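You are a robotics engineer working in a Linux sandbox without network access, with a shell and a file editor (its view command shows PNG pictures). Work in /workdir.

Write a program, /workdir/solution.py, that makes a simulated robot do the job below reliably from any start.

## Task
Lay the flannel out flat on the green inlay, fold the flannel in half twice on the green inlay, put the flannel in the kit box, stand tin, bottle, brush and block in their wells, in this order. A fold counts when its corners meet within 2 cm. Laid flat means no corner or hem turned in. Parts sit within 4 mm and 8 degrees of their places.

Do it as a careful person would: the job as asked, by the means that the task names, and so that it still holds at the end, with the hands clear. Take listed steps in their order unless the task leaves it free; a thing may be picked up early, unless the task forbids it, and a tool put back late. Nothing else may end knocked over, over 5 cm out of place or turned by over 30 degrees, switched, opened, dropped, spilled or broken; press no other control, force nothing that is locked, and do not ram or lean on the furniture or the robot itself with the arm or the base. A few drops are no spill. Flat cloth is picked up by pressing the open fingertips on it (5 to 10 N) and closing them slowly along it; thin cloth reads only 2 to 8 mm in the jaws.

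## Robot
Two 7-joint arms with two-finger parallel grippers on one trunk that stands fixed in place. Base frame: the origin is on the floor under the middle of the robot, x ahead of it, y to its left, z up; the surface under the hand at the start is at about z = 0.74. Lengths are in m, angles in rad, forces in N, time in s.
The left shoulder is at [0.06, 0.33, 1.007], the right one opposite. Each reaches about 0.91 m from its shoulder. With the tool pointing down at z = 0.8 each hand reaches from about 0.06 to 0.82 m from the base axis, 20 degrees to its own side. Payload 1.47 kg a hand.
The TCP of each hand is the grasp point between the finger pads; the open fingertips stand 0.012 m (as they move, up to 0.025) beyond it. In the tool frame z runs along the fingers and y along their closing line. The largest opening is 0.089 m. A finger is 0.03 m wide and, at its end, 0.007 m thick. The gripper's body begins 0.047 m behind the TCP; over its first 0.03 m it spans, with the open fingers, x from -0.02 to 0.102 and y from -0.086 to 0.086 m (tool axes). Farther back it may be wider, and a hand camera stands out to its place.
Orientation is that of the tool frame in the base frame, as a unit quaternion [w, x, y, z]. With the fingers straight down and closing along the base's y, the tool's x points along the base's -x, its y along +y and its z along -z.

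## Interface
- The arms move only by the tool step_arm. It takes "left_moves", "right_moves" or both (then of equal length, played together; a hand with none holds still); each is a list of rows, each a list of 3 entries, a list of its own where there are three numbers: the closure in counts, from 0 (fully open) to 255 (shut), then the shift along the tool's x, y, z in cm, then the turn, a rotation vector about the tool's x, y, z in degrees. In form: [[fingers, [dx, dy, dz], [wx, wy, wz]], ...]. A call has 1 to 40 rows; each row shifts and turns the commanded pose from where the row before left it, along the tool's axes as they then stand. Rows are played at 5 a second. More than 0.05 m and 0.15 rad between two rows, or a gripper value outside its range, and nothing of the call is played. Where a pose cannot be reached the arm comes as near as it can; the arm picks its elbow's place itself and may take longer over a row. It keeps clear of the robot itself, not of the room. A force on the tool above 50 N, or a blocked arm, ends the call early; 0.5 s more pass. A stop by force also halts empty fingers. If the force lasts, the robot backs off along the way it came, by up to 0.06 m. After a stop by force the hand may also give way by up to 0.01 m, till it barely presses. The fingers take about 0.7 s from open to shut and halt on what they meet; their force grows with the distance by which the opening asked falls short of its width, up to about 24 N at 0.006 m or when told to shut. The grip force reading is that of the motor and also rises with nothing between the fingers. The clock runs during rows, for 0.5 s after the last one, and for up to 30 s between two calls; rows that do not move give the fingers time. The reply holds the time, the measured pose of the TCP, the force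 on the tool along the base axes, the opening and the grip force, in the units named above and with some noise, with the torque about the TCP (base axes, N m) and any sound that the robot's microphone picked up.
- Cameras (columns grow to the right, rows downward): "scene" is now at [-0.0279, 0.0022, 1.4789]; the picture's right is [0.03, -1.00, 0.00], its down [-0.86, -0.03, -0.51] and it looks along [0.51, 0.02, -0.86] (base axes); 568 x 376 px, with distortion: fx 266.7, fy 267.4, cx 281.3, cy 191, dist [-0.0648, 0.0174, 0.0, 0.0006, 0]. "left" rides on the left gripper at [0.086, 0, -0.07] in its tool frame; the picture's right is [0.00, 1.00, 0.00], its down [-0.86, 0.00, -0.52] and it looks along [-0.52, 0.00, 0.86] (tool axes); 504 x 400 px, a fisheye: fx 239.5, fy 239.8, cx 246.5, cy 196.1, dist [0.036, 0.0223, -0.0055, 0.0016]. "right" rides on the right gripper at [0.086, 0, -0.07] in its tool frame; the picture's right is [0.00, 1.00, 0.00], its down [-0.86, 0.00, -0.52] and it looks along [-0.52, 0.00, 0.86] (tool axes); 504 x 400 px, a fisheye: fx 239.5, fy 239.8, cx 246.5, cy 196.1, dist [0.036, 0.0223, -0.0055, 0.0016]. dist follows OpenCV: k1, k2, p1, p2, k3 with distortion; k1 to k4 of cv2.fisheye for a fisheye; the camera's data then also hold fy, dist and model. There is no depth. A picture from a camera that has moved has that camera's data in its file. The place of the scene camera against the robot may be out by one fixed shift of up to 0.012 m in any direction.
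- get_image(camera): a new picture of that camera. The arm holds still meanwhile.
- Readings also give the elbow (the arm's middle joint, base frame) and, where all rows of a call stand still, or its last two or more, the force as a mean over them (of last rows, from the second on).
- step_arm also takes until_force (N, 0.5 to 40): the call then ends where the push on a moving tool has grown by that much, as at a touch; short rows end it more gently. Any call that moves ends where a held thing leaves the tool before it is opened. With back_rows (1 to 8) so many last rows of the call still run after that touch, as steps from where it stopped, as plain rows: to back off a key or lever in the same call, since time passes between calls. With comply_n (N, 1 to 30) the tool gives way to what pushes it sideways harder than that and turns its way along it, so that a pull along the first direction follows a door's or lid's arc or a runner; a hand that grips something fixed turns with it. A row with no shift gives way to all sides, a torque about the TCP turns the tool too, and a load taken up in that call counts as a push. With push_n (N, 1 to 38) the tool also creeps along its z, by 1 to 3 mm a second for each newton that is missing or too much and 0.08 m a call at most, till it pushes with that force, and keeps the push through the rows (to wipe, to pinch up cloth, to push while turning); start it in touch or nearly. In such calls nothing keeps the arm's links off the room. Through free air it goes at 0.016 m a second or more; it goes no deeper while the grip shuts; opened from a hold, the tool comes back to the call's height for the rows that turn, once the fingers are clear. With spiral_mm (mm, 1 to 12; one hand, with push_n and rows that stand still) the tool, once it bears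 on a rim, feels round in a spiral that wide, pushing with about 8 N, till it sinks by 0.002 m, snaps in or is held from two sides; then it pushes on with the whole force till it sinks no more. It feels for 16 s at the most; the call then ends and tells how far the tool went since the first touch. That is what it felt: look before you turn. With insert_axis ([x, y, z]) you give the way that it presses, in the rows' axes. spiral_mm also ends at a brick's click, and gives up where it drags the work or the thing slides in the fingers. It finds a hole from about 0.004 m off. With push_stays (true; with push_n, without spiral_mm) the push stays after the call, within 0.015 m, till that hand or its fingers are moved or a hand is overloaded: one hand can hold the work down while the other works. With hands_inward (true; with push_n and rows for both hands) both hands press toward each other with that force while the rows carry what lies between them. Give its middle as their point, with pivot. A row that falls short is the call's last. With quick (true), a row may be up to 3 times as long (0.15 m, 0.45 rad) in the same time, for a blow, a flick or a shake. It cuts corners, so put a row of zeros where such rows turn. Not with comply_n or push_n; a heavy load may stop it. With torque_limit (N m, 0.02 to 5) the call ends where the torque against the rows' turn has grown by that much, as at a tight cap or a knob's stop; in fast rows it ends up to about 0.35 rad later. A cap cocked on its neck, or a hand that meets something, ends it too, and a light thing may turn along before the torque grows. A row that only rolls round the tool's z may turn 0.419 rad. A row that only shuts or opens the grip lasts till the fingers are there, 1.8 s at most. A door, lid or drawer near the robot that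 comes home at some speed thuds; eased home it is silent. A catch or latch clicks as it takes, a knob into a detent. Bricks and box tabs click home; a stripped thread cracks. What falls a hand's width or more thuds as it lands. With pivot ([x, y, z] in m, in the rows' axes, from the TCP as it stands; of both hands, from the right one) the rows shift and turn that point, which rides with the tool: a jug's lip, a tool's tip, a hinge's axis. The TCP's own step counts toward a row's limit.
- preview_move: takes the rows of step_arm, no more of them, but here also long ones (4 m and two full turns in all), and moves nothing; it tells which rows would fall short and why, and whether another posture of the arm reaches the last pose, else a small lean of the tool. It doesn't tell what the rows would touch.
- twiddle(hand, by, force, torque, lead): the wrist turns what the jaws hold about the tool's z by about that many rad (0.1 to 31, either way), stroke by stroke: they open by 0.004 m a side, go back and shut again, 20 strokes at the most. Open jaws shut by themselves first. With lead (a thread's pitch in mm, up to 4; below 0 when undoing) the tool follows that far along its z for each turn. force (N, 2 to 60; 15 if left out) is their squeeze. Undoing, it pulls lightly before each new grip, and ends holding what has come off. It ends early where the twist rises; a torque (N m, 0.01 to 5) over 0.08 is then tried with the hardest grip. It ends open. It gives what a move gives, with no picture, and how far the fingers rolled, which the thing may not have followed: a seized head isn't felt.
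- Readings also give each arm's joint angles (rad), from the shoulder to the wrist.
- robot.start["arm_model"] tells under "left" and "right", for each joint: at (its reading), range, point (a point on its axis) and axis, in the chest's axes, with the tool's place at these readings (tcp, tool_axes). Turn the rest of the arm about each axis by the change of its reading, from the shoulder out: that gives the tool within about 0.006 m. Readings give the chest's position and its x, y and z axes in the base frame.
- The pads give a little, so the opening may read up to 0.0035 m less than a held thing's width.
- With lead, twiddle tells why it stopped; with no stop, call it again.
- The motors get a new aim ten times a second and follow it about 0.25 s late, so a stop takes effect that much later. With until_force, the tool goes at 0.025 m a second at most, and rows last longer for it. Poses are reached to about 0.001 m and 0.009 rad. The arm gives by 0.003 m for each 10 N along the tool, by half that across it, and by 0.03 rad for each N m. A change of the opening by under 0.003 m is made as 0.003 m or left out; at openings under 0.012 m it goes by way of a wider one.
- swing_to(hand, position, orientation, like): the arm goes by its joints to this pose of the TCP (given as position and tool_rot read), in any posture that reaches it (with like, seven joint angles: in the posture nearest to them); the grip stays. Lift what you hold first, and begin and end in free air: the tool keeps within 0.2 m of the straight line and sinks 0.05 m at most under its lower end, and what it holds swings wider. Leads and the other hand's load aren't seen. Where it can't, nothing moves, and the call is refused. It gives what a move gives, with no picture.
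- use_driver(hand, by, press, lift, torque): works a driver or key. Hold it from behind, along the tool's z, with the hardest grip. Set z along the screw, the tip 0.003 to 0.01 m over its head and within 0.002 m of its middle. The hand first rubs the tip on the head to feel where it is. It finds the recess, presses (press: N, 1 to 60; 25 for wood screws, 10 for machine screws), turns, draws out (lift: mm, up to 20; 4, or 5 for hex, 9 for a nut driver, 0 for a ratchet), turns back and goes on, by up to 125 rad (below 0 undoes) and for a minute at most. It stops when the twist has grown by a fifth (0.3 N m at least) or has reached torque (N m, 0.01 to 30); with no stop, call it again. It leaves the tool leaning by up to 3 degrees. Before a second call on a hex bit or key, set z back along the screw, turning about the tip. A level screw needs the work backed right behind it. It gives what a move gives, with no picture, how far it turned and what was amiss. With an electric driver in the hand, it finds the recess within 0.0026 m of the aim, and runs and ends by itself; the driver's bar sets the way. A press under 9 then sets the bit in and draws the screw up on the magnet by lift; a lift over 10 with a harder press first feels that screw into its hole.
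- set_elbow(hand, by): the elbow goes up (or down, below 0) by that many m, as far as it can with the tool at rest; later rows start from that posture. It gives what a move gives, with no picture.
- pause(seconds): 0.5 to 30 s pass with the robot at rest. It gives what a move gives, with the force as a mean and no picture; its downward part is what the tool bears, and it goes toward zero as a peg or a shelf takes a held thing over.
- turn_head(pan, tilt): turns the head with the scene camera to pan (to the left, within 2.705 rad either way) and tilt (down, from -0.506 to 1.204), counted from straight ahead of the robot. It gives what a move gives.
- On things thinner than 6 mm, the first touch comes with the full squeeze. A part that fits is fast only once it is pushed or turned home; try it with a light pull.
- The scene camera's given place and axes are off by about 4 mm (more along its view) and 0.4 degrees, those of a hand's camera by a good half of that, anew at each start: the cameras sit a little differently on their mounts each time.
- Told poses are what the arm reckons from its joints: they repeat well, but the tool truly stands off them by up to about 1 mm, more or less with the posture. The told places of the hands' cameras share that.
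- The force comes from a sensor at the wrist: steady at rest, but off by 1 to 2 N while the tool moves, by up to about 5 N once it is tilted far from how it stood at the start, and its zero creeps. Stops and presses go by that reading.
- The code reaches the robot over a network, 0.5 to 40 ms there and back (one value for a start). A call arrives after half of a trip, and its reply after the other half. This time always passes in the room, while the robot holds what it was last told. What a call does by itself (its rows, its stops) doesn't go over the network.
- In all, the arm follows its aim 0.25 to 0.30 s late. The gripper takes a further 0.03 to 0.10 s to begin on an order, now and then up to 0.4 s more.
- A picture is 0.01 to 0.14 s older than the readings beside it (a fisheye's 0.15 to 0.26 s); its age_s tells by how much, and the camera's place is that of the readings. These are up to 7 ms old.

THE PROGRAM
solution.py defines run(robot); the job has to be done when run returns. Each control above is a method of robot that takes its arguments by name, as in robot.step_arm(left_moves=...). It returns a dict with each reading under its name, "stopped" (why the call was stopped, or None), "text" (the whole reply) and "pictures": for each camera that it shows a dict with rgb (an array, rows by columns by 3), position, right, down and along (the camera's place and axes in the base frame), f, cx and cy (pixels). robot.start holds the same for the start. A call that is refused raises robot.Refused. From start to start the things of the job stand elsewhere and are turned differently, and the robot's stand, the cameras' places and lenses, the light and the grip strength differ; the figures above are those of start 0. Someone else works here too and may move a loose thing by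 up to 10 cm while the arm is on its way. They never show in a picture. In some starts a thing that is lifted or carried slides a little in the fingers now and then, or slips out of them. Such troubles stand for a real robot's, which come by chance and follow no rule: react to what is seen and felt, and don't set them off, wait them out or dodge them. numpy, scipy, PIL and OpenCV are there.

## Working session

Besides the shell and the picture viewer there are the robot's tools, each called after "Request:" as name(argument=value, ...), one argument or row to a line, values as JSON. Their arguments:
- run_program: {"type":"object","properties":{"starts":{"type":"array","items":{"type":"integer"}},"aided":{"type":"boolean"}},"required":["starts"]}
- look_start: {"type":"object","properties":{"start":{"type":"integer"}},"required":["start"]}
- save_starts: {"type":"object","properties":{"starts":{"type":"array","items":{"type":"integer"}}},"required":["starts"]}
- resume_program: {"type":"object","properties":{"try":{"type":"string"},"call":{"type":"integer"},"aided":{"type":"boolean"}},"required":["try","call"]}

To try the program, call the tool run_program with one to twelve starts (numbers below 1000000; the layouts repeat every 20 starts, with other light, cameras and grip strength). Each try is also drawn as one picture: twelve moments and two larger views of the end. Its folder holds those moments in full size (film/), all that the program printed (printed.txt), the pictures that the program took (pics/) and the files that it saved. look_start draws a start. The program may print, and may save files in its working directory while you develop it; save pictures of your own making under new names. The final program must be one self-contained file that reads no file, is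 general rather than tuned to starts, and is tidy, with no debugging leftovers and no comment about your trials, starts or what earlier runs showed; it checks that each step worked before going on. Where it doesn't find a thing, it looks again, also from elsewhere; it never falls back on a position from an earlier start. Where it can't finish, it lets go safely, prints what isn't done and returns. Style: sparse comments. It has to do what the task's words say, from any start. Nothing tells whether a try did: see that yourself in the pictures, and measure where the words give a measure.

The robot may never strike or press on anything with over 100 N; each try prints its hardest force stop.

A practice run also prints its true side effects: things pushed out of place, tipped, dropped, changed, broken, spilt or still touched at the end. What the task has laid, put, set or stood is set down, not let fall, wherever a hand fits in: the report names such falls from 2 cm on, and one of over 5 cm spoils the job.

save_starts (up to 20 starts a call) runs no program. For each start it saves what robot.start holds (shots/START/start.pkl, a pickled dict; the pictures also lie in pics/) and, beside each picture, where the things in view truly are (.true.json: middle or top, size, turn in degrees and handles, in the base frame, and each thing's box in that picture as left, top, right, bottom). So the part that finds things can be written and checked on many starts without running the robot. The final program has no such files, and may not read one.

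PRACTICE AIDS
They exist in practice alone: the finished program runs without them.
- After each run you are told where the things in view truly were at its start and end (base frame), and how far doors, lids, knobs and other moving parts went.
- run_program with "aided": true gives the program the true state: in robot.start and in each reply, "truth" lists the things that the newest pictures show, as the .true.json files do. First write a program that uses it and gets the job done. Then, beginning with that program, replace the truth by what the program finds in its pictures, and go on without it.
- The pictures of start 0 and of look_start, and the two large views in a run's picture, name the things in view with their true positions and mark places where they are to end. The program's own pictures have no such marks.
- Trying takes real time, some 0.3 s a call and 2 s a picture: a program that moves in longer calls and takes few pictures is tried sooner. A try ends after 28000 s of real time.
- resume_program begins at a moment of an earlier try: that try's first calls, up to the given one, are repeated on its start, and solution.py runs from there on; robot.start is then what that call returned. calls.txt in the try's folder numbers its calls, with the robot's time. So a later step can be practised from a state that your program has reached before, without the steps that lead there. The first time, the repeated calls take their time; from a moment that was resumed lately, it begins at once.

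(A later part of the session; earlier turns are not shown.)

```bash
cd /workdir; cat src/85_flannel.py src/90_run.py
```

```text
CORNER = 0.024
HOOK = 0.0115
EDGE = 0.02
APART = 15.0
# Ways of the fingertips while they lay hanging cloth down: distance along the table, and height.
LAY_FOLD = [(-0.24, 0.175), (-0.24, 0.15), (-0.14, 0.115), (-0.07, 0.07), (-0.025, 0.033), (0.0, 0.008)]
LAY_IN_BOX = [(-0.115, 0.095), (-0.055, 0.06), (-0.025, 0.035), (-0.005, 0.014)]
FLIPS = [(0, 0), (0, 180), (180, 0), (180, 180)]


def fold_path(mid, angle, roll, scale=1.0):
    """The path that lays two hanging halves down with their fold at a place."""
    return [(mid + u * toward(angle - 90), scale * z, angle, roll * ramp(u, -0.2, -0.025)) for u, z in LAY_FOLD]


def ridge(a, b):
    """Pairs of spots to pinch just within two hems, each pair a little deeper."""
    return [(a - inset * unit(a - b), b + inset * unit(a - b)) for inset in (0.013, 0.018, 0.024)]


class Flannel:
    """Lays the flannel flat, folds it twice and puts it in the box."""

    def __init__(self, scene):
        self.scene, self.table, self.rig = scene, scene.table, scene.rig
        self.hands = Pincers(scene)
        self.home = self.work_place()
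        self.let_go_at, self.thick = [], []

    def work_place(self):
        """The middle of the flat flannel: as near to the right hand as the things beside the inlay allow."""
        edge = np.array([(x, -SIDE / 2, self.table.z + 0.02) for x in np.linspace(-0.17, 0.19, 19)])
        for dy in np.arange(-0.03, 0.0701, 0.01):
            home = self.table.mid + (np.clip(0.47 - self.table.mid[0], -0.06, -0.01), dy)
            if self.scene.distance(edge + at(home, 0)).min() > 0.055:
                break
        return home

    def see(self, hand, xy, height=0.42, thickness=0.003):
        """The silhouette from straight above a place, and whether all of it shows."""
        for heading in (0, -90 * SIDES[hand], 90 * SIDES[hand]):
            cam = self.table.view(hand, xy - 0.1 * height * toward(heading), height, heading, 10.0, 0.04)
            if cam:
                mask, known = cloth_plan(self.table, cam, thickness)
                if mask.sum() * self.table.grid.cell ** 2 < 0.002:
                    break
                return Shape(self.table.grid, mask), not (grow(mask, 2) & ~known).any()
        return None, False

    def overview(self, xy=None, height=0.42, thickness=0.003):
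        """The whole silhouette, looked for in other places too if it isn't at the expected one."""
        spots = [self.home if xy is None else xy, self.table.mid + (0, 0.15), self.scene.box.mid, self.table.mid]
        for spot in spots:
            for _ in range(3):
                hand = 'left' if spot[1] > self.table.low[1] + 0.08 else 'right'
                self.table.park(*set(HANDS) - {hand})
                shape, whole = self.see(hand, spot, height, thickness)
                if shape is None:
                    break
                if whole and norm(shape.mid - spot) < 0.25 * height:
                    return shape
                spot, height = shape.mid, 0.46
            if shape:
                return shape
        raise Trouble('the flannel is not to be seen')

    def closer(self, shape, hand, tip):
        """The silhouette and a tip of it as a hovering hand sees them; no tip if it has gone."""
        mask, known = cloth_plan(self.table, self.table.look(hand))
        near = known & (np.linalg.norm(self.table.grid.xy - tip, axis=-1) < 0.09)
        if not (mask & near).any():
            return shape, None
        shape = Shape(self.table.grid, largest(np.where(near, mask, shape.mask)))
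        for places, reach in (([place for place, _, _ in shape.tips(155)], 0.03), (shape.line, 0.02)):
            seen = min(places, key=lambda place: norm(place - tip), default=tip + 1)
            if norm(seen - tip) < reach:
                return shape, seen
        return shape, None

    def unmoved(self, shape, poses, thickness=0.003):
        """Whether the hovering hands see the flannel where it was."""
        for hand, (p, _) in poses.items():
            mask, known = cloth_plan(self.table, self.table.look(hand), thickness)
            near = known & (np.linalg.norm(self.table.grid.xy - p[:2], axis=-1) < 0.11)
            if shrink((mask ^ shape.mask) & near, 2).sum() * self.table.grid.cell ** 2 > 0.00015:
                return False
        return True

    def pinch_tips(self, shape, tips, offsets, headings, share, **options):
        """Pinch the flannel at some offsets from its tips, as seen from close by."""
        def poses(deeper):
            spots = {h: shape.pinch_near(tips[h] + offsets[h], across(toward(headings[h])), PINCH, share) for h in tips}
            return {h: self.hands.pose(h, xy + deeper * unit(shape.mid - xy), 0.004, headings[h]) for h, xy in spots.items()}

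        tips = dict(tips)
        if not self.hands.hover(poses(0.0)):
            return False
        for hand in tips:
            shape, tips[hand] = self.closer(shape, hand, tips[hand])
            if tips[hand] is None:
                return False
        return self.hands.pinch([poses(deeper) for deeper in (0.0, 0.005, 0.011, 0.018)], 8, **options)

    def is_thin(self, hand):
        return self.rig.width(hand) < TWO_LAYERS

    def draw_out(self, shape, tips):
        """Hang the flannel from the first thin tip that the left hand can take and draw it out across the inlay."""
        hands, way = self.hands, toward(58)
        start = self.home + (-0.12, -0.16)
        for (tip, inward, _), skew, flip in itertools.product(tips, (0, 20, -20), (0, 180)):
            heading = bearing(-inward) + flip + skew
            try:
                pinch = {'left': hands.pose('left', tip + 0.02 * inward, 0.004, heading)}
                stages = [hands.raised(pinch, 0.2)] + [
                    {'left': hands.pose('left', start + u * way, z, 58 + flip + skew)}
                    for u, z in ((0.0, 0.445), (0.13, 0.36), (0.39, 0.045), (0.45, 0.011))]
            except Unreachable:
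                continue
            if abs(wrap(heading - self.rig.azimuth('left', tip))) < 160 and hands.feasible(stages, pinch):
                taken = self.is_thin if len(self.thick) < 2 else None
                if not self.pinch_tips(shape, {'left': tip}, {'left': 0.0}, {'left': heading}, 0.62, taken=taken):
                    self.thick.append(tip)
                    return False
                self.thick = []
                return hands.go(stages, 0.04)
        return False

    def over_edge(self, end, drop, width):
        """Paths that let hanging cloth down before the table and draw it over the edge, which unrolls its corners."""
        edge, paths = self.table.low[0] - EDGE, []
        for shift in (0.0, -0.04, -0.08, 0.04):
            def place(x):
                return np.array([x, end[1] + shift * np.clip((end[0] - x) / (end[0] - edge), 0, 1)])

            flank = np.array([at(place(x) - (0, width / 2), self.table.z + 0.01) for x in np.linspace(edge, end[0], 20)])
            if shift > 0 or self.scene.distance(flank).min() > 0.015:
                stations = [(edge - 0.04, drop + 0.06, 1), (edge - 0.04, drop - 0.05, 1), (edge + 0.35 * drop, 0.55 * drop, 0.7),
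                            (min(edge + drop, end[0] - 0.06), 0.25 * drop, 0.3), (end[0] - 0.028, 0.028, 0), (end[0], 0.006, 0)]
                paths += [[(place(x), z, 90, roll * share) for x, z, share in stations] for roll in (10, 28)]
        return paths

    def paths(self, end, side, drop=0.29, width=SIDE):
        """Paths that lay hanging cloth out to an end, ahead (side 1) or toward the robot, the best first."""
        shoulder = self.rig.chain['right'].point[0]
        farthest = shoulder[0] + np.sqrt(0.79 ** 2 - (end[1] - 0.13 - shoulder[1]) ** 2)
        run = np.array([np.clip(end[0] - side * (drop + 0.14), 0.24, farthest) - end[0], 0.0])
        way = [(1.0, drop + 0.075), (0.98, drop + 0.02), (0.55, drop - 0.055), (0.3, 0.42 * drop), (0.08, 0.022), (0.0, 0.005)]
        flat = [[(end + share * u * run, z, 90, 0.0) for u, z in way] for share in (1.0, 0.85)]
        return self.over_edge(end, drop, width) + flat if side > 0 else flat

    def hang_and_lay(self, paths, widest):
        """Lift what both hands hold, take up the slack between them and lay it out."""
        hands, rig = self.hands, self.rig
        hold = Hold(hands.poses())
        span = hold.span - 0.01
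        widest = max(widest, hold.span)
        path = hands.choose(paths, widest=widest)[0]
        hold.span = span
        if path is None or not hands.go(hands.hoist(hold, path), 0.04, rest=2):
            return False
        before, hold.span = norm(rig.place('left') - rig.place('right')), widest
        rig.move(hands.ways(hands.along(hold, path[:1])), 0.02, until_force=2.0)
        hold.span = span + norm(rig.place('left') - rig.place('right')) - before - 0.002
        if not hands.holding() or not hands.go(hands.along(hold, path)):
            return False
        self.let_go_at = [rig.place(h)[:2] for h in HANDS]
        return True

    def spread_end(self, side):
        middle = np.clip(0.46 + 0.08 * side, self.table.mid[0] - 0.055, self.table.mid[0] + 0.05)
        return np.array([middle + side * 0.113, self.home[1]])

    def spread(self, shape, tips, inward, headings, side):
        """Hang the flannel from the ends of a hem, lay it out and smooth those corners outward."""
        hands = self.hands
        taken = self.is_thin if shape.area < 0.55 * SIDE ** 2 else None
        if not self.pinch_tips(shape, tips, {h: CORNER * inward[h] for h in HANDS}, headings, 0.5, staying=inward, taken=taken):
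            return False
        if not self.hang_and_lay(self.paths(self.spread_end(side), side), SIDE - 0.02):
            return False
        hands.press(HANDS, [0] + OPENING, 5, {h: 0.5 * unit((-side, -SIDES[h])) for h in HANDS})
        hands.rise(HANDS)
        return True

    def likely_corners(self, shape):
        """The tips of a heap, first those that are near and look right-angled at any scale."""
        def cost(tip):
            misfit = sum(abs(shape.cover(tip[0], radius) - 0.24) for radius in (0.03, 0.06, 0.09))
            held = any(norm(tip[0] - spot) < 0.12 for spot in self.let_go_at)
            return misfit + 0.5 * tip[0][0] + 0.2 * held + sum(norm(tip[0] - spot) < 0.07 for spot in self.thick)

        return sorted(shape.tips(), key=cost)

    def shoulders(self, shape, held):
        """Places on the hems that run from the far tip of a drawn-out flannel, short of where they turn into its flanks."""
        reach = np.linalg.norm(shape.line - held, axis=1)
        far = shape.line[np.argmax(reach)]
        aside = (shape.line - held) @ across(unit(far - held))
        usable = (np.linalg.norm(shape.line - far, axis=1) > 0.11) & (reach > reach.max() - 0.15)
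        found = []
        for side in (1, -1):
            score = np.where(usable & (side * aside > 0), side * aside + 0.45 * reach, 0)
            shoulder = shape.line[np.argmax(score)]
            if score.any():
                found.append((side * aside[np.argmax(score)], shape.nearest(shoulder + 0.008 * unit(far - shoulder))))
        return [place for _, place in sorted(found, key=lambda pair: -pair[0])]

    def open_heap(self, shape):
        """Draw the flannel out by a corner, take a hem across from it, and spread it between the two."""
        hands = self.hands
        tips = self.likely_corners(shape)
        for last in (False, True):
            if not self.draw_out(shape, tips):
                return False
            held = self.rig.place('left')[:2]
            views = (self.table.view('right', held + offset, 0.34, -45, 0.0, 0.04) for offset in ((-0.11, -0.33), (-0.1, -0.38)))
            cam = next(filter(None, views), None)
            mask = cloth_plan(self.table, cam)[0] if cam else None
            if cam is None or mask.sum() < 500:
                return False
            shape = Shape(self.table.grid, mask)
            tips = sorted(shape.tips(150), key=lambda tip: -norm(tip[0] - held))
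            if last or not tips or norm(tips[0][0] - held) > 0.32:
                break
            hands.release(['left'], 0.02 * toward(58))
            self.table.park('right')
        end = np.array([np.clip(0.57, self.table.mid[0] + 0.07, self.table.mid[0] + 0.17), self.home[1] + 0.03])
        paths = self.paths(end, 1, 0.31, 0.37)
        for tip in self.shoulders(shape, held):
            heading = self.second_heading(tip, paths)
            if heading is not None and self.pinch_tips(shape, {'right': tip}, {'right': 0.0}, {'right': heading}, 0.55):
                if self.hang_and_lay(paths, 0.35):
                    hands.release(HANDS, (0.02, 0.0))
                    return True
                break
        return False

    def second_heading(self, tip, paths):
        """How the right hand can pinch a tip, so that both hands can then lay the flannel out."""
        hands, options = self.hands, {}
        for heading in bearing(self.rig.place('left')[:2] - tip) + np.array([0, 180]):
            try:
                options[heading] = {'left': hands.poses()['left'], 'right': hands.pose('right', tip, 0.004, heading)}
            except Unreachable:
                pass
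        path, k = hands.choose(paths, options.values(), widest=0.35)
        return path and list(options)[k]

    def hems(self, shape, quad):
        """Pairs of tips that look like the two ends of one hem, the likeliest first."""
        corners = [(shape.nearest(corner), unit(quad.mid - corner), 90 + 2500 * gap) for corner, gap in zip(quad.corners, quad.gaps)]
        tips = shape.tips(130) if shape.area < 0.75 * SIDE ** 2 else []
        tips += [corner for corner in corners if all(norm(corner[0] - tip[0]) > 0.03 for tip in tips)]
        found = []
        for a, b in itertools.combinations(tips, 2):
            length, bulge = norm(a[0] - b[0]), shape.bulge(a[0], b[0])
            held = sum(norm(end[0] - spot) < 0.07 for end in (a, b) for spot in self.let_go_at)
            if 0.23 < length < 0.335 and bulge < 0.04 and (held < 2 or shape.area > 0.8 * SIDE ** 2):
                cost = 8 * abs(length - SIDE + 0.004) + 6 * bulge + (abs(a[2] - 92) + abs(b[2] - 92)) / 200 + 0.2 * held
                found.append((cost, a, b))
        return [(a, b) for _, a, b in sorted(found, key=lambda hem: hem[0])]

    def plan_spread(self, shape, hems, sides=(1, -1)):
        """The first hem that the hands can take and lay out to one of some sides, as the arguments of spread."""
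        hands = self.hands
        for ends in hems:
            for a, b in sorted((ends, ends[::-1]), key=lambda pair: pair[1][0][1] - pair[0][0][1]):
                e = unit(a[0] - b[0])
                side = 1 if across(e) @ (shape.mid - a[0]) > 0 else -1
                if side not in sides or abs(wrap(bearing(e) - 90)) > 115:
                    continue
                tips, inward, options = {'left': a[0], 'right': b[0]}, {}, []
                for hand, (_, _, angle) in zip(HANDS, (a, b)):
< truncated lines 275-344 >
        """Pin the flannel with one finger while the other one wipes a turned-in corner outward."""
        hands, out = self.hands, quad.outward[k]
        start = quad.corners[k] - (0.022 + 2 * max(quad.gaps[k], 0.012)) * out
        for hand, by in itertools.product(HANDS if start[1] > self.home[1] else HANDS[::-1], (90, -90)):
            try:
                down = {hand: hands.pose(hand, start, 0.003, bearing(out) + by, 2 * out)}
            except Unreachable:
                continue
            p, R = down[hand]
            self.table.park(*set(HANDS) - {hand})
            if abs(wrap(bearing(out) + by - self.rig.azimuth(hand, start))) < 150 and hands.feasible(
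                    [{hand: (p + at(0.035 * out, 0), R, 0.08)}], down):
                if hands.hover(down, 0.014) and self.unmoved(shape, down):
                    self.rig.move(hands.ways([down]), 0.03)
                    hands.wipe(hand, out)
                return

    def wipe_corners(self, shape, places):
        """Wipe the corners at some places, each for as long as it helps."""
        quad = Quad(shape)
        for place in places:
            for _ in range(3):
                before = quad.gaps[quad.corner_at(place)]
                self.wipe_open(shape, quad, quad.corner_at(place))
                shape = self.overview()
                quad = Quad(shape)
                if not 0.008 < quad.gaps[quad.corner_at(place)] < before - 0.003:
                    break
        return shape

    def suspects(self, quad):
        """The corners that seem to be turned in, or whose hem does, the worst first."""
        lack = quad.gaps + 0.7 * np.maximum(SIDE - 0.011 - np.minimum(quad.sides, np.roll(quad.sides, 1)), 0)
        return [quad.corners[k] for k in np.argsort(-lack) if lack[k] > 0.0085]

    def turn_over(self, shape, place):
        """Lay the flannel on its other face, where what was turned under at a corner can be wiped open."""
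        quad = Quad(shape)
        k = quad.corner_at(place)
        for hem in sorted((k, k - 1), key=lambda i: -abs(quad.middles[i][0] - quad.mid[0])):
            a, b = sorted((shape.nearest(0.27 * quad.corners[(hem + i) % 4] + 0.73 * quad.corners[(hem + j) % 4])
                           for i, j in ((0, -1), (1, 2))), key=lambda end: -end[1])
            side = -1 if across(a - b) @ (quad.mid - a) > 0 else 1
            end = self.spread_end(-side) + (side * 0.226, 0)
            if self.drape(shape, ridge(a, b), self.paths(end, side, 0.21), (0.02 * side, 0)):
                self.let_go_at = [self.rig.place(h)[:2] for h in HANDS]
                shape = self.overview()
                quad = Quad(shape)
                trailing = np.argsort(side * quad.corners[:, 0])[:2]
                blunt = [i for i in trailing if quad.gaps[i] > 0.008]
                return self.wipe_corners(shape, quad.corners[blunt or trailing])
            shape = self.overview()
            if not self.is_open(shape):
                break
        return shape

    def fetch(self, shape):
        """Bring the flannel back onto the inlay."""
        hands, grid = self.hands, self.table.grid
        hand = 'left' if shape.mid[1] > self.table.low[1] + 0.1 else 'right'
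        inside = np.minimum(ndimage.distance_transform_edt(shape.mask) * grid.cell, 0.03)[shape.mask]
        spots = grid.xy[shape.mask]
        level = np.minimum(self.scene.distance(np.c_[spots, np.full(len(spots), self.table.z + Box.RIM)]), 0.022)
        spot = spots[np.argmax(inside + level - 0.02 * np.linalg.norm(spots - shape.mid, axis=1))]
        for heading in self.rig.azimuth(hand, spot) + np.array([0, 60, -60, 120, -120]):
            over, down, high = ({hand: hands.pose(hand, spot, z, heading)} for z in (0.034, 0.021, 0.2))
            if hands.feasible([hands.raised(over, 0.05), high], over) and hands.hover(over):
                self.rig.move(hands.ways([over]), 0.03)
                self.rig.move(hands.ways([down, hands.raised(down, -0.02)]), 0.005, until_force=4)
                hands.pinch([{hand: hands.poses()[hand]}] * 2, 8)
                hands.go([high])
                return

    def is_open(self, shape):
        quad = Quad(shape)
        on_inlay = all(self.table.on_inlay(corner, -0.008) for corner in quad.corners)
        return on_inlay and shape.area > 0.7 * SIDE ** 2 and quad.sides.min() > 0.215 and quad.blunt < 0.06

    def is_flat(self, shape, leeway=1.0):
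        quad = Quad(shape)
        misfits = np.abs(quad.sides - SIDE).max(), quad.blunt, quad.stray, np.ptp(quad.diagonals)
        return np.all(np.less(misfits, leeway * np.array([0.014, 0.009, 0.012, 0.02])))

    def smooth(self, shape):
        """Wipe open what is turned in on top, and pull out the pleats."""
        if Quad(shape).blunt < HOOK:
            shape = self.stretch(shape)
        quad = Quad(shape)
        if shape.area > 0.82 * SIDE ** 2 and quad.blunt > 0.0085:
            shape = self.wipe_corners(shape, quad.corners[quad.gaps > max(0.0085, 0.6 * quad.blunt)])
            if Quad(shape).blunt < min(HOOK, quad.blunt - 0.003):
                shape = self.stretch(shape)
        return shape

    def flatten(self, shape):
        """Work the flannel until it lies flat and square; gives its silhouette."""
        spreads = remedies = 0
        for _ in range(20):
            try:
                plan = None
                if self.is_open(shape):
                    shape = self.smooth(shape)
                    if self.is_open(shape) and self.is_flat(shape, 1 + 0.08 * remedies):
                        return shape
                    remedies += 1
                if self.is_open(shape) and shape.area > 0.82 * SIDE ** 2:
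                    quad, spreads = Quad(shape), 0
                    sound = [(a, b) for a, b in self.hems(shape, quad) if max(a[2], b[2]) < 118 and norm(a[0] - b[0]) > 0.28]
                    plan = remedies % 2 and self.plan_spread(shape, sound, [1])
                    if not plan:
                        shape = self.turn_over(shape, (self.suspects(quad) or quad.corners)[0])
                if not plan and shape.area > (0.42, 0.6, 9)[spreads] * SIDE ** 2:
                    plan = self.plan_spread(shape, self.hems(shape, Quad(shape)))
                spreads = spreads + 1 if plan else 0
                if plan:
                    done = self.spread(shape, *plan)
                elif self.table.on_inlay(shape.mid, 0.04):
                    done = self.open_heap(shape)
                else:
                    done = self.fetch(shape)
            except Unreachable:
                done = False
            if not done:
                self.hands.abandon(self.home)
            shape = self.overview()
        raise Trouble('the flannel does not lie flat')

    def drape(self, shape, spots, paths, onward, double=False):
        """Pinch a ridge up between two spots, lay the flannel along one of some paths, and let it go."""
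        hands, e, options = self.hands, unit(np.subtract(*spots[0])), []
        apart = APART if double else 0.0
        for flips in [(0, 180)] if double else FLIPS:
            try:
                options.append([{h: hands.pose(h, xy, 0.003, bearing(e) + flip, -SIDES[h] * apart * e)
                                 for h, xy, flip in zip(HANDS, ends, flips)} for ends in spots])
            except Unreachable:
                pass
        path, k = hands.choose(paths, [tries[0] for tries in options], apart)
        if path is None:
            return False
        ready = hands.hover(options[k][0], WIDE if double else PINCH) and self.unmoved(shape, options[k][0])
        if ready and (hands.gather(options[k]) if double else hands.pinch(options[k], 9)):
            hold, path = Hold(hands.poses(), apart), hands.choose(paths, apart=apart)[0]
            if path and hands.go(hands.hoist(hold, path), 0.03, rest=2) and hands.go(hands.along(hold, path), 0.028):
                hands.release(HANDS, onward)
                return True
        hands.abandon(self.home)
        return False

    def fold_once(self, shape):
        quad = Quad(shape)
        k = quad.facing(toward(88))
        ends = quad.middles[[k, k - 2]] + 0.004 * across(unit(quad.middles[k] - quad.mid))
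        mid, onward = self.home + (0.01, 0) + 0.06 * toward(-65), toward(-65)
        self.drape(shape, ridge(*ends), [fold_path(mid, 25, 15)], 0.02 * onward)
        return self.overview(mid - 0.06 * onward, 0.42, 0.005)

    def fold_twice(self, shape):
        quad = Quad(shape)
        k = min(np.argsort(quad.sides)[2:], key=lambda side: -quad.middles[side] @ toward(115))
        e = across(unit(quad.middles[k - 1] - quad.middles[k - 3]))
        e *= np.sign(e @ toward(115))
        hem, fold = (quad.middles[i] for i in (k, k - 2))
        spots = [(hem - inset * e, fold + 0.013 * e) for inset in (0.015, 0.01)]
        mid = np.array([max(0.52, self.table.low[0] + 0.17), self.home[1] - 0.05])
        if self.drape(shape, spots, [fold_path(mid, 90, roll, 0.92) for roll in (30, 22, 12, 0)], (0.02, 0), True):
            self.pat(mid + (0.036, 0), toward(90))
        return self.overview(mid - (0.055, 0), 0.26, 0.008)

    def astride(self, mid, e, z):
        """Poses of both hands near the two ends of a line across the folded flannel."""
        return {h: self.hands.pose(h, mid + SIDES[h] * 0.066 * e, z, bearing(SIDES[h] * e), -SIDES[h] * APART * e) for h in HANDS}

    def pat(self, fold, e):
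        """Smooth a standing fold down with the shut fingers."""
        hands = self.hands
        stages = [hands.raised(self.astride(fold + u * across(e), e, 0.004), z, 0.0)
                  for u, z in ((0.035, 0.06), (0.03, 0.022), (0.012, 0.012), (0.004, 0.003))]
        if hands.feasible(stages, margin=-0.006):
            self.rig.move(hands.ways(stages[:1]), 0.03)
            self.rig.move(hands.ways(stages[1:]), 0.012, rest=1)
            hands.lift(HANDS, 0.07)

    def is_folded(self, shape, times):
        """Whether the silhouette is as small and trim as it is when the corners meet."""
        quad = Quad(shape)
        short, long = np.sort(quad.sides).reshape(2, 2)
        over = np.r_[2 * (short - SIDE / 2), long - SIDE if times == 1 else 2 * (long - SIDE / 2)]
        return over.min() > -0.025 and over.max() < 0.03 and quad.blunt < 0.016 and quad.stray < 0.014

    def way_to_box(self, hold, start, before=(), pinch=None):
        """Stages that carry the hanging flannel to the box, stages that slide it in over the near rim, and their direction."""
        hands, box = self.hands, self.scene.box
        bay, angles = box.world(Box.BAY), wrap(box.yaw - 85, 90) + 85 + np.array([0, 5, -5, 10, -10])
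        margins = [0.006] if pinch else [0.002, -0.006]
        for margin, angle, height, sway, roll in itertools.product(margins, angles, (0.17, 0.22), (0, 10, 18), (0, 15, 30)):
            onward = toward(angle - 90)
            lifted, over = (start, height, hold.angle, roll), (bay + LAY_IN_BOX[0][0] * onward, height, angle, roll)
            try:
                carry = [*before, hands.pair(hold, *lifted), *hands.glide(hold, lifted, over, sway)]
                lay = [hands.pair(hold, bay + u * onward, z, angle, roll * share, sway)
                       for (u, z), share in zip(LAY_IN_BOX, (1.0, 0.6, 0.3, 0.0))]
            except Unreachable:
                continue
            if hands.feasible(carry + lay, pinch, margin):
                return carry, lay, onward
        raise Unreachable('the box is out of reach')

    def into_box(self, shape):
        """Gather the folded flannel next to its fold, lay it in the box and smooth the gather out."""
        hands, quad = self.hands, Quad(shape)
        k = quad.facing(toward(0))
        e = unit(quad.corners[(k + 1) % 4] - quad.corners[k])
        back = across(e)
        poses = self.astride(quad.middles[k] + 0.05 * back, e, 0.006)

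        def way(hold, pinch=None):
            return self.way_to_box(hold, hold.mid + 0.04 * back, [hands.pair(hold, hold.mid + 0.02 * back, 0.09, hold.angle)], pinch)

        way(Hold(poses, APART), poses)
        if not (hands.hover(poses, WIDE) and self.unmoved(shape, poses, 0.008) and hands.gather([poses])):
            return
        hold = Hold(hands.poses(), APART)
        hold.span -= 0.002
        carry, lay, onward = way(hold)
        while hands.go(carry, 0.04):
            if not self.scene.box_moved():
                if hands.go(lay, 0.02, until_force=12):
                    hands.press(HANDS, LOOSENING, 6, {h: -onward for h in HANDS})
                    hands.lift(HANDS, 0.08)
                break
            now = Hold(hands.poses())
            hold.angle = now.angle
            carry, lay, onward = self.way_to_box(hold, now.mid)

    def is_in_box(self, shape):
        return np.abs(self.scene.box.local(shape.line) - Box.BAY).max() < 0.106 and self.is_folded(shape, 2)

    def put_away(self):
        shape = self.overview()
        for _ in range(5):
            shape = self.fold_once(self.flatten(shape))
            folded = False
            for _ in range(3):
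                if self.is_folded(shape, 1):
                    shape = self.fold_twice(shape)
                    folded = self.is_folded(shape, 2)
            for _ in range(3 * folded):
                if self.table.on_inlay(shape.mid, 0.06) and self.is_folded(shape, 2):
                    self.scene.find_box()
                    try:
                        self.into_box(shape)
                    finally:
                        self.hands.abandon(self.home)
                    shape = self.overview(self.scene.box.world(Box.BAY), 0.3, 0.016)
                    if self.is_in_box(shape):
                        return
        raise Trouble('the flannel is not folded in the box')
def let_go_and_park(table):
    """Set down what a hand may still hold, and take both hands out of the way."""
    rig = table.rig
    for hand in HANDS:
        p = rig.place(hand)
        if rig.width(hand) - rig.opening[hand] > 0.0007 and rig.now[hand + '_finger_force'] > 3:
            rig.move({hand: [(at(p, table.z + TIP + 0.01), None)]}, 0.01, until_force=4)
            rig.grip({hand: rig.width(hand) + 0.012}, rest=3)
        if p[2] < table.z + 0.12 or rig.place(hand)[2] < table.z + 0.12:
            rig.move({hand: [(at(rig.place(hand), table.z + 0.15), None)]}, 0.02)
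    table.park()


def run(robot):
    table = Table(Rig(robot))
    scene = Scene(table)
    todo = ['flannel']
    try:
        table.find()
    except Trouble as trouble:
        print('Nothing is done:', trouble)
        return
    try:
        table.calibrate()
        scene.survey(NAMES)
        Flannel(scene).put_away()
        todo = []
        Stower(scene).stow_all()
    except (Trouble, robot.Refused) as trouble:
        todo += [name for name in NAMES if name not in scene.stowed]
        print('Not put away: %s (%s)' % (', '.join(todo), trouble))
    let_go_and_park(table)
```

```bash
cd /workdir; sed -n 272,347p src/85_flannel.py; cat src/50_cloth.py
```

```text
                    continue
                tips, inward, options = {'left': a[0], 'right': b[0]}, {}, []
                for hand, (_, _, angle) in zip(HANDS, (a, b)):
                    slant = np.radians(np.clip(angle, 50, 90) / 2)
                    inward[hand] = side * across(e) * np.sin(slant) - SIDES[hand] * e * np.cos(slant)
                for skew, flips in itertools.product((0, 20, -20), FLIPS):
                    headings = {h: bearing(-inward[h]) + flip + skew * (h == 'right') for h, flip in zip(HANDS, flips)}
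                    try:
                        wide, shut = ({h: hands.pose(h, tips[h] + depth * inward[h], 0.004, headings[h]) for h in HANDS}
                                      for depth in (CORNER, CORNER + PINCH / 2))
                    except Unreachable:
                        continue
                    if max(abs(wrap(headings[h] - self.rig.azimuth(h, tips[h]))) for h in HANDS) < 160 and hands.fits(wide):
                        options.append((headings, shut))
                path, k = hands.choose(self.paths(self.spread_end(side), side), [shut for _, shut in options], widest=SIDE - 0.02)
                if path:
                    return tips, inward, options[k][0], side
        return None

    def pull(self, shape, spots, slide):
        """Press the flannel at two spots and slide the fingers apart; tells whether the hands could."""
        hands = self.hands
        orders = sorted((spots, spots[::-1]), key=lambda ends: ends[1][1] - ends[0][1])
        for apart, turns, ends in itertools.product((0, 12, 22), itertools.product((90, -90, 0, 180), repeat=2), orders):
            e = unit(ends[0] - ends[1])
            if e[1] < -0.3:
                continue
            try:
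                down, out, off = ({h: hands.pose(h, xy + SIDES[h] * by * e, 0.003, bearing(e) + twist, apart * toward(-90 * SIDES[h]))
                                   for h, xy, twist in zip(HANDS, ends, turns)} for by in (0, slide, slide + 0.012))
            except Unreachable:
                continue
            if hands.feasible([out, hands.raised(off, 0.02), hands.raised(off, 0.09)], down):
                if hands.hover(down, 0.0) and self.unmoved(shape, down):
                    self.rig.move(hands.ways([down]), 0.03)
                    self.rig.move(hands.ways([down] * 3 + [out] * 3), 0.003, push_n=5)
                    hands.rise(HANDS, {h: 0.012 * SIDES[h] * e for h in HANDS})
                return True
        return False

    def slack_lines(self, shape):
        """Lines along which the flannel falls short, as (how much, spots at the ends), in the order to pull them."""
        quad = Quad(shape)
        corners = np.array([shape.nearest(corner) for corner in quad.corners]) - 0.026 * quad.outward
        middles = np.array([shape.nearest(middle) for middle in quad.middles])
        lines = [(SIDE - quad.sides[k], corners[[k, k - 3]]) for k in range(4)]
        for a, b in (middles[::2], middles[1::2]):
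            lines.append((SIDE - 0.002 - norm(a - b), np.array([a + 0.02 * unit(b - a), b + 0.02 * unit(a - b)])))
        lines = sorted((line for line in lines if line[0] > 0.0095), key=lambda line: -line[0])
        if np.ptp(quad.diagonals) > 0.01:
            lines.append((np.ptp(quad.diagonals) / 2, corners[np.argmin(quad.diagonals)::2]))
        return lines

    def stretch(self, shape):
        """Pull out pleats and slant, along each line for as long as that helps."""
        def same(a, b):
            return min(norm(a - b), norm(a - b[::-1])) < 0.09

        done = []
        for _ in range(8):
            lines = [line for line in self.slack_lines(shape) if not any(same(line[1], spots) for spots in done)]
            if not lines or not self.is_open(shape) or Quad(shape).blunt > HOOK + 0.002:
                break
            lack, spots = lines[0]
            if any(self.pull(shape, spots + inward * (shape.mid - spots.mean(0)), lack / 2 + 0.004) for inward in (0, 0.35)):
                shape = self.overview()
            if any(same(spots, ends) and left > 0.65 * lack for left, ends in self.slack_lines(shape)):
                done.append(spots)
                if lack > 0.025 or len(done) > 1:
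                    break
        return shape

    def wipe_open(self, shape, quad, k):
        """Pin the flannel with one finger while the other one wipes a turned-in corner outward."""
        hands, out = self.hands, quad.outward[k]
        start = quad.corners[k] - (0.022 + 2 * max(quad.gaps[k], 0.012)) * out
SIDE = 0.312


class Shape:
    """The flannel's silhouette on the table, with its pointed places."""

    def __init__(self, grid, mask):
        self.grid, self.mask = grid, mask
        self.area = mask.sum() * grid.cell ** 2
        self.mid = grid.xy[mask].mean(0)
        line = ndimage.gaussian_filter1d(grid.outline(mask), 1.0, axis=0, mode='wrap')
        if np.sum(line[:, 0] * np.roll(line[:, 1], -1) - line[:, 1] * np.roll(line[:, 0], -1)) < 0:
            line = line[::-1]
        arc = np.r_[0, np.cumsum(np.linalg.norm(np.diff(line, axis=0, append=line[:1]), axis=1))]
        even = np.arange(0, arc[-1], 0.002)
        self.line = np.stack([np.interp(even, arc, np.r_[c, c[0]]) for c in line.T], -1)

    def cover(self, xy, radius):
        offsets = self.grid.cell * (np.argwhere(disc(radius / self.grid.cell)) - np.ceil(radius / self.grid.cell))
        return float(self.grid.read(self.mask, xy + offsets).mean())

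    def nearest(self, xy):
        return self.line[np.argmin(np.linalg.norm(self.line - xy, axis=1))]

    def tips(self, widest=140):
        """Convex vertices as (place, inward direction, angle)."""
        a, b = np.roll(self.line, 11, 0) - self.line, np.roll(self.line, -11, 0) - self.line
        angle = np.degrees(np.arctan2(b[:, 0] * a[:, 1] - b[:, 1] * a[:, 0], np.sum(a * b, 1))) % 360
        peaks = np.flatnonzero((angle == ndimage.minimum_filter1d(angle, 19, mode='wrap')) & (angle < widest))
        return [(self.line[i], unit(unit(a[i]) + unit(b[i])), angle[i]) for i in peaks]

    def bulge(self, a, b):
        """How far the outline strays from the straight line between two of its points."""
        i, j = sorted(np.argmin(np.linalg.norm(self.line - end, axis=1)) for end in (a, b))
        off = np.abs((self.line - a) @ across(unit(b - a)))
        return min(off[i:j + 1].max(), np.r_[off[j:], off[:i + 1]].max())

    def pinch_near(self, xy, closing, opening, share=0.6):
        """The pinch nearest to a place at which both fingertips stand on cloth."""
        steps = np.arange(-0.06, 0.0601, 0.002)
        spots = xy + np.stack(np.meshgrid(steps, steps), -1).reshape(-1, 2)
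        pad = np.array([u * across(closing) + v * closing for u in np.linspace(-0.014, 0.014, 8) for v in (-0.002, 0.002)])
        stand = [self.grid.read(self.mask, spots[:, None] + pad + s * (opening / 2 + 0.003) * closing).mean(1)
                 for s in (-1, 1)]
        cost = np.linalg.norm(spots - xy, axis=1) + 0.3 * np.maximum(share - np.minimum(*stand), 0)
        return spots[np.argmin(cost)]


class Quad:
    """The four-sided figure that fits a silhouette, with its corners counterclockwise."""

    def __init__(self, shape):
        line = np.roll(shape.line, -np.argmax(np.linalg.norm(shape.line - shape.mid, axis=1)), 0)
        opposite = np.argmax(np.linalg.norm(line - line[0], axis=1))
        off = (line - line[0]) @ across(line[opposite] - line[0])
        ends = [0, np.argmin(off[:opposite]), opposite, opposite + np.argmax(off[opposite:]), len(line)]
        edges = []
        for i, j in zip(ends, ends[1:]):
            part = line[np.linspace(0.9 * i + 0.1 * j, 0.1 * i + 0.9 * j, 60).astype(int) % len(line)]
            normal = np.linalg.svd(part - part.mean(0))[2][1]
            edges.append(np.r_[normal, normal @ part.mean(0)])
        pairs = np.stack([np.roll(edges, 1, 0), edges], 1)
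        self.corners = np.array([np.linalg.lstsq(pair[:, :2], pair[:, 2], rcond=None)[0] for pair in pairs])
        following = np.roll(self.corners, -1, 0)
        self.mid, self.middles = self.corners.mean(0), (self.corners + following) / 2
        self.sides = np.linalg.norm(following - self.corners, axis=1)
        self.diagonals = np.linalg.norm(self.corners[:2] - self.corners[2:], axis=1)
        ways = (following - self.corners) / self.sides[:, None]
        self.outward = np.array([unit(way) for way in np.roll(ways, 1, 0) - ways])
        self.gaps = np.array([np.linalg.norm(line - corner, axis=1).min() for corner in self.corners])
        self.blunt = self.gaps.max()
        self.stray = np.abs(line @ np.array(edges)[:, :2].T - np.array(edges)[:, 2]).min(1).max()

    def shifts(self, side):
        """The shortest moves that take the corners to those of a square."""
        spokes = (self.corners - self.mid) @ (1, 1j)
        turns = 1j ** np.arange(4)
        moves = side / np.sqrt(2) * turns * np.exp(1j * np.angle(np.sum(spokes / turns))) - spokes
        return np.c_[moves.real, moves.imag]

    def corner_at(self, xy):
        return int(np.argmin(np.linalg.norm(self.corners - xy, axis=1)))

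    def facing(self, direction):
        """The number of the side that faces most toward a direction."""
        return int(np.argmax([unit(middle - self.mid) @ direction for middle in self.middles]))


def cloth_plan(table, cam, height=0.003):
    """Plan views of where a picture shows the flannel, and of where it can tell."""
    grid, z = table.grid, table.z + height
    sure = (cam.blue < -0.52) & (cam.red > 0.2) & (cam.red < 0.56) & (cam.value > 25) & ~cam.hidden
    likely = (cam.red > 0.19) & (cam.blue < -0.2) & (cam.value > 12) & ~cam.hidden
    sure, likely = (grid.warp(cam, image, z) > 0.5 for image in (sure, likely))
    on_inlay = np.all((grid.xy > table.low + 0.006) & (grid.xy < table.high - 0.006), -1)
    sure = largest(grow(shrink(sure, 1), 2)) & sure
    mask = sure | (likely & on_inlay & grow(sure, 5))
    mask = ndimage.binary_fill_holes(shrink(grow(mask, 1.5), 1.5))
    return largest(mask), grid.warp(cam, cam.hidden, z, 1.0) < 0.5
```

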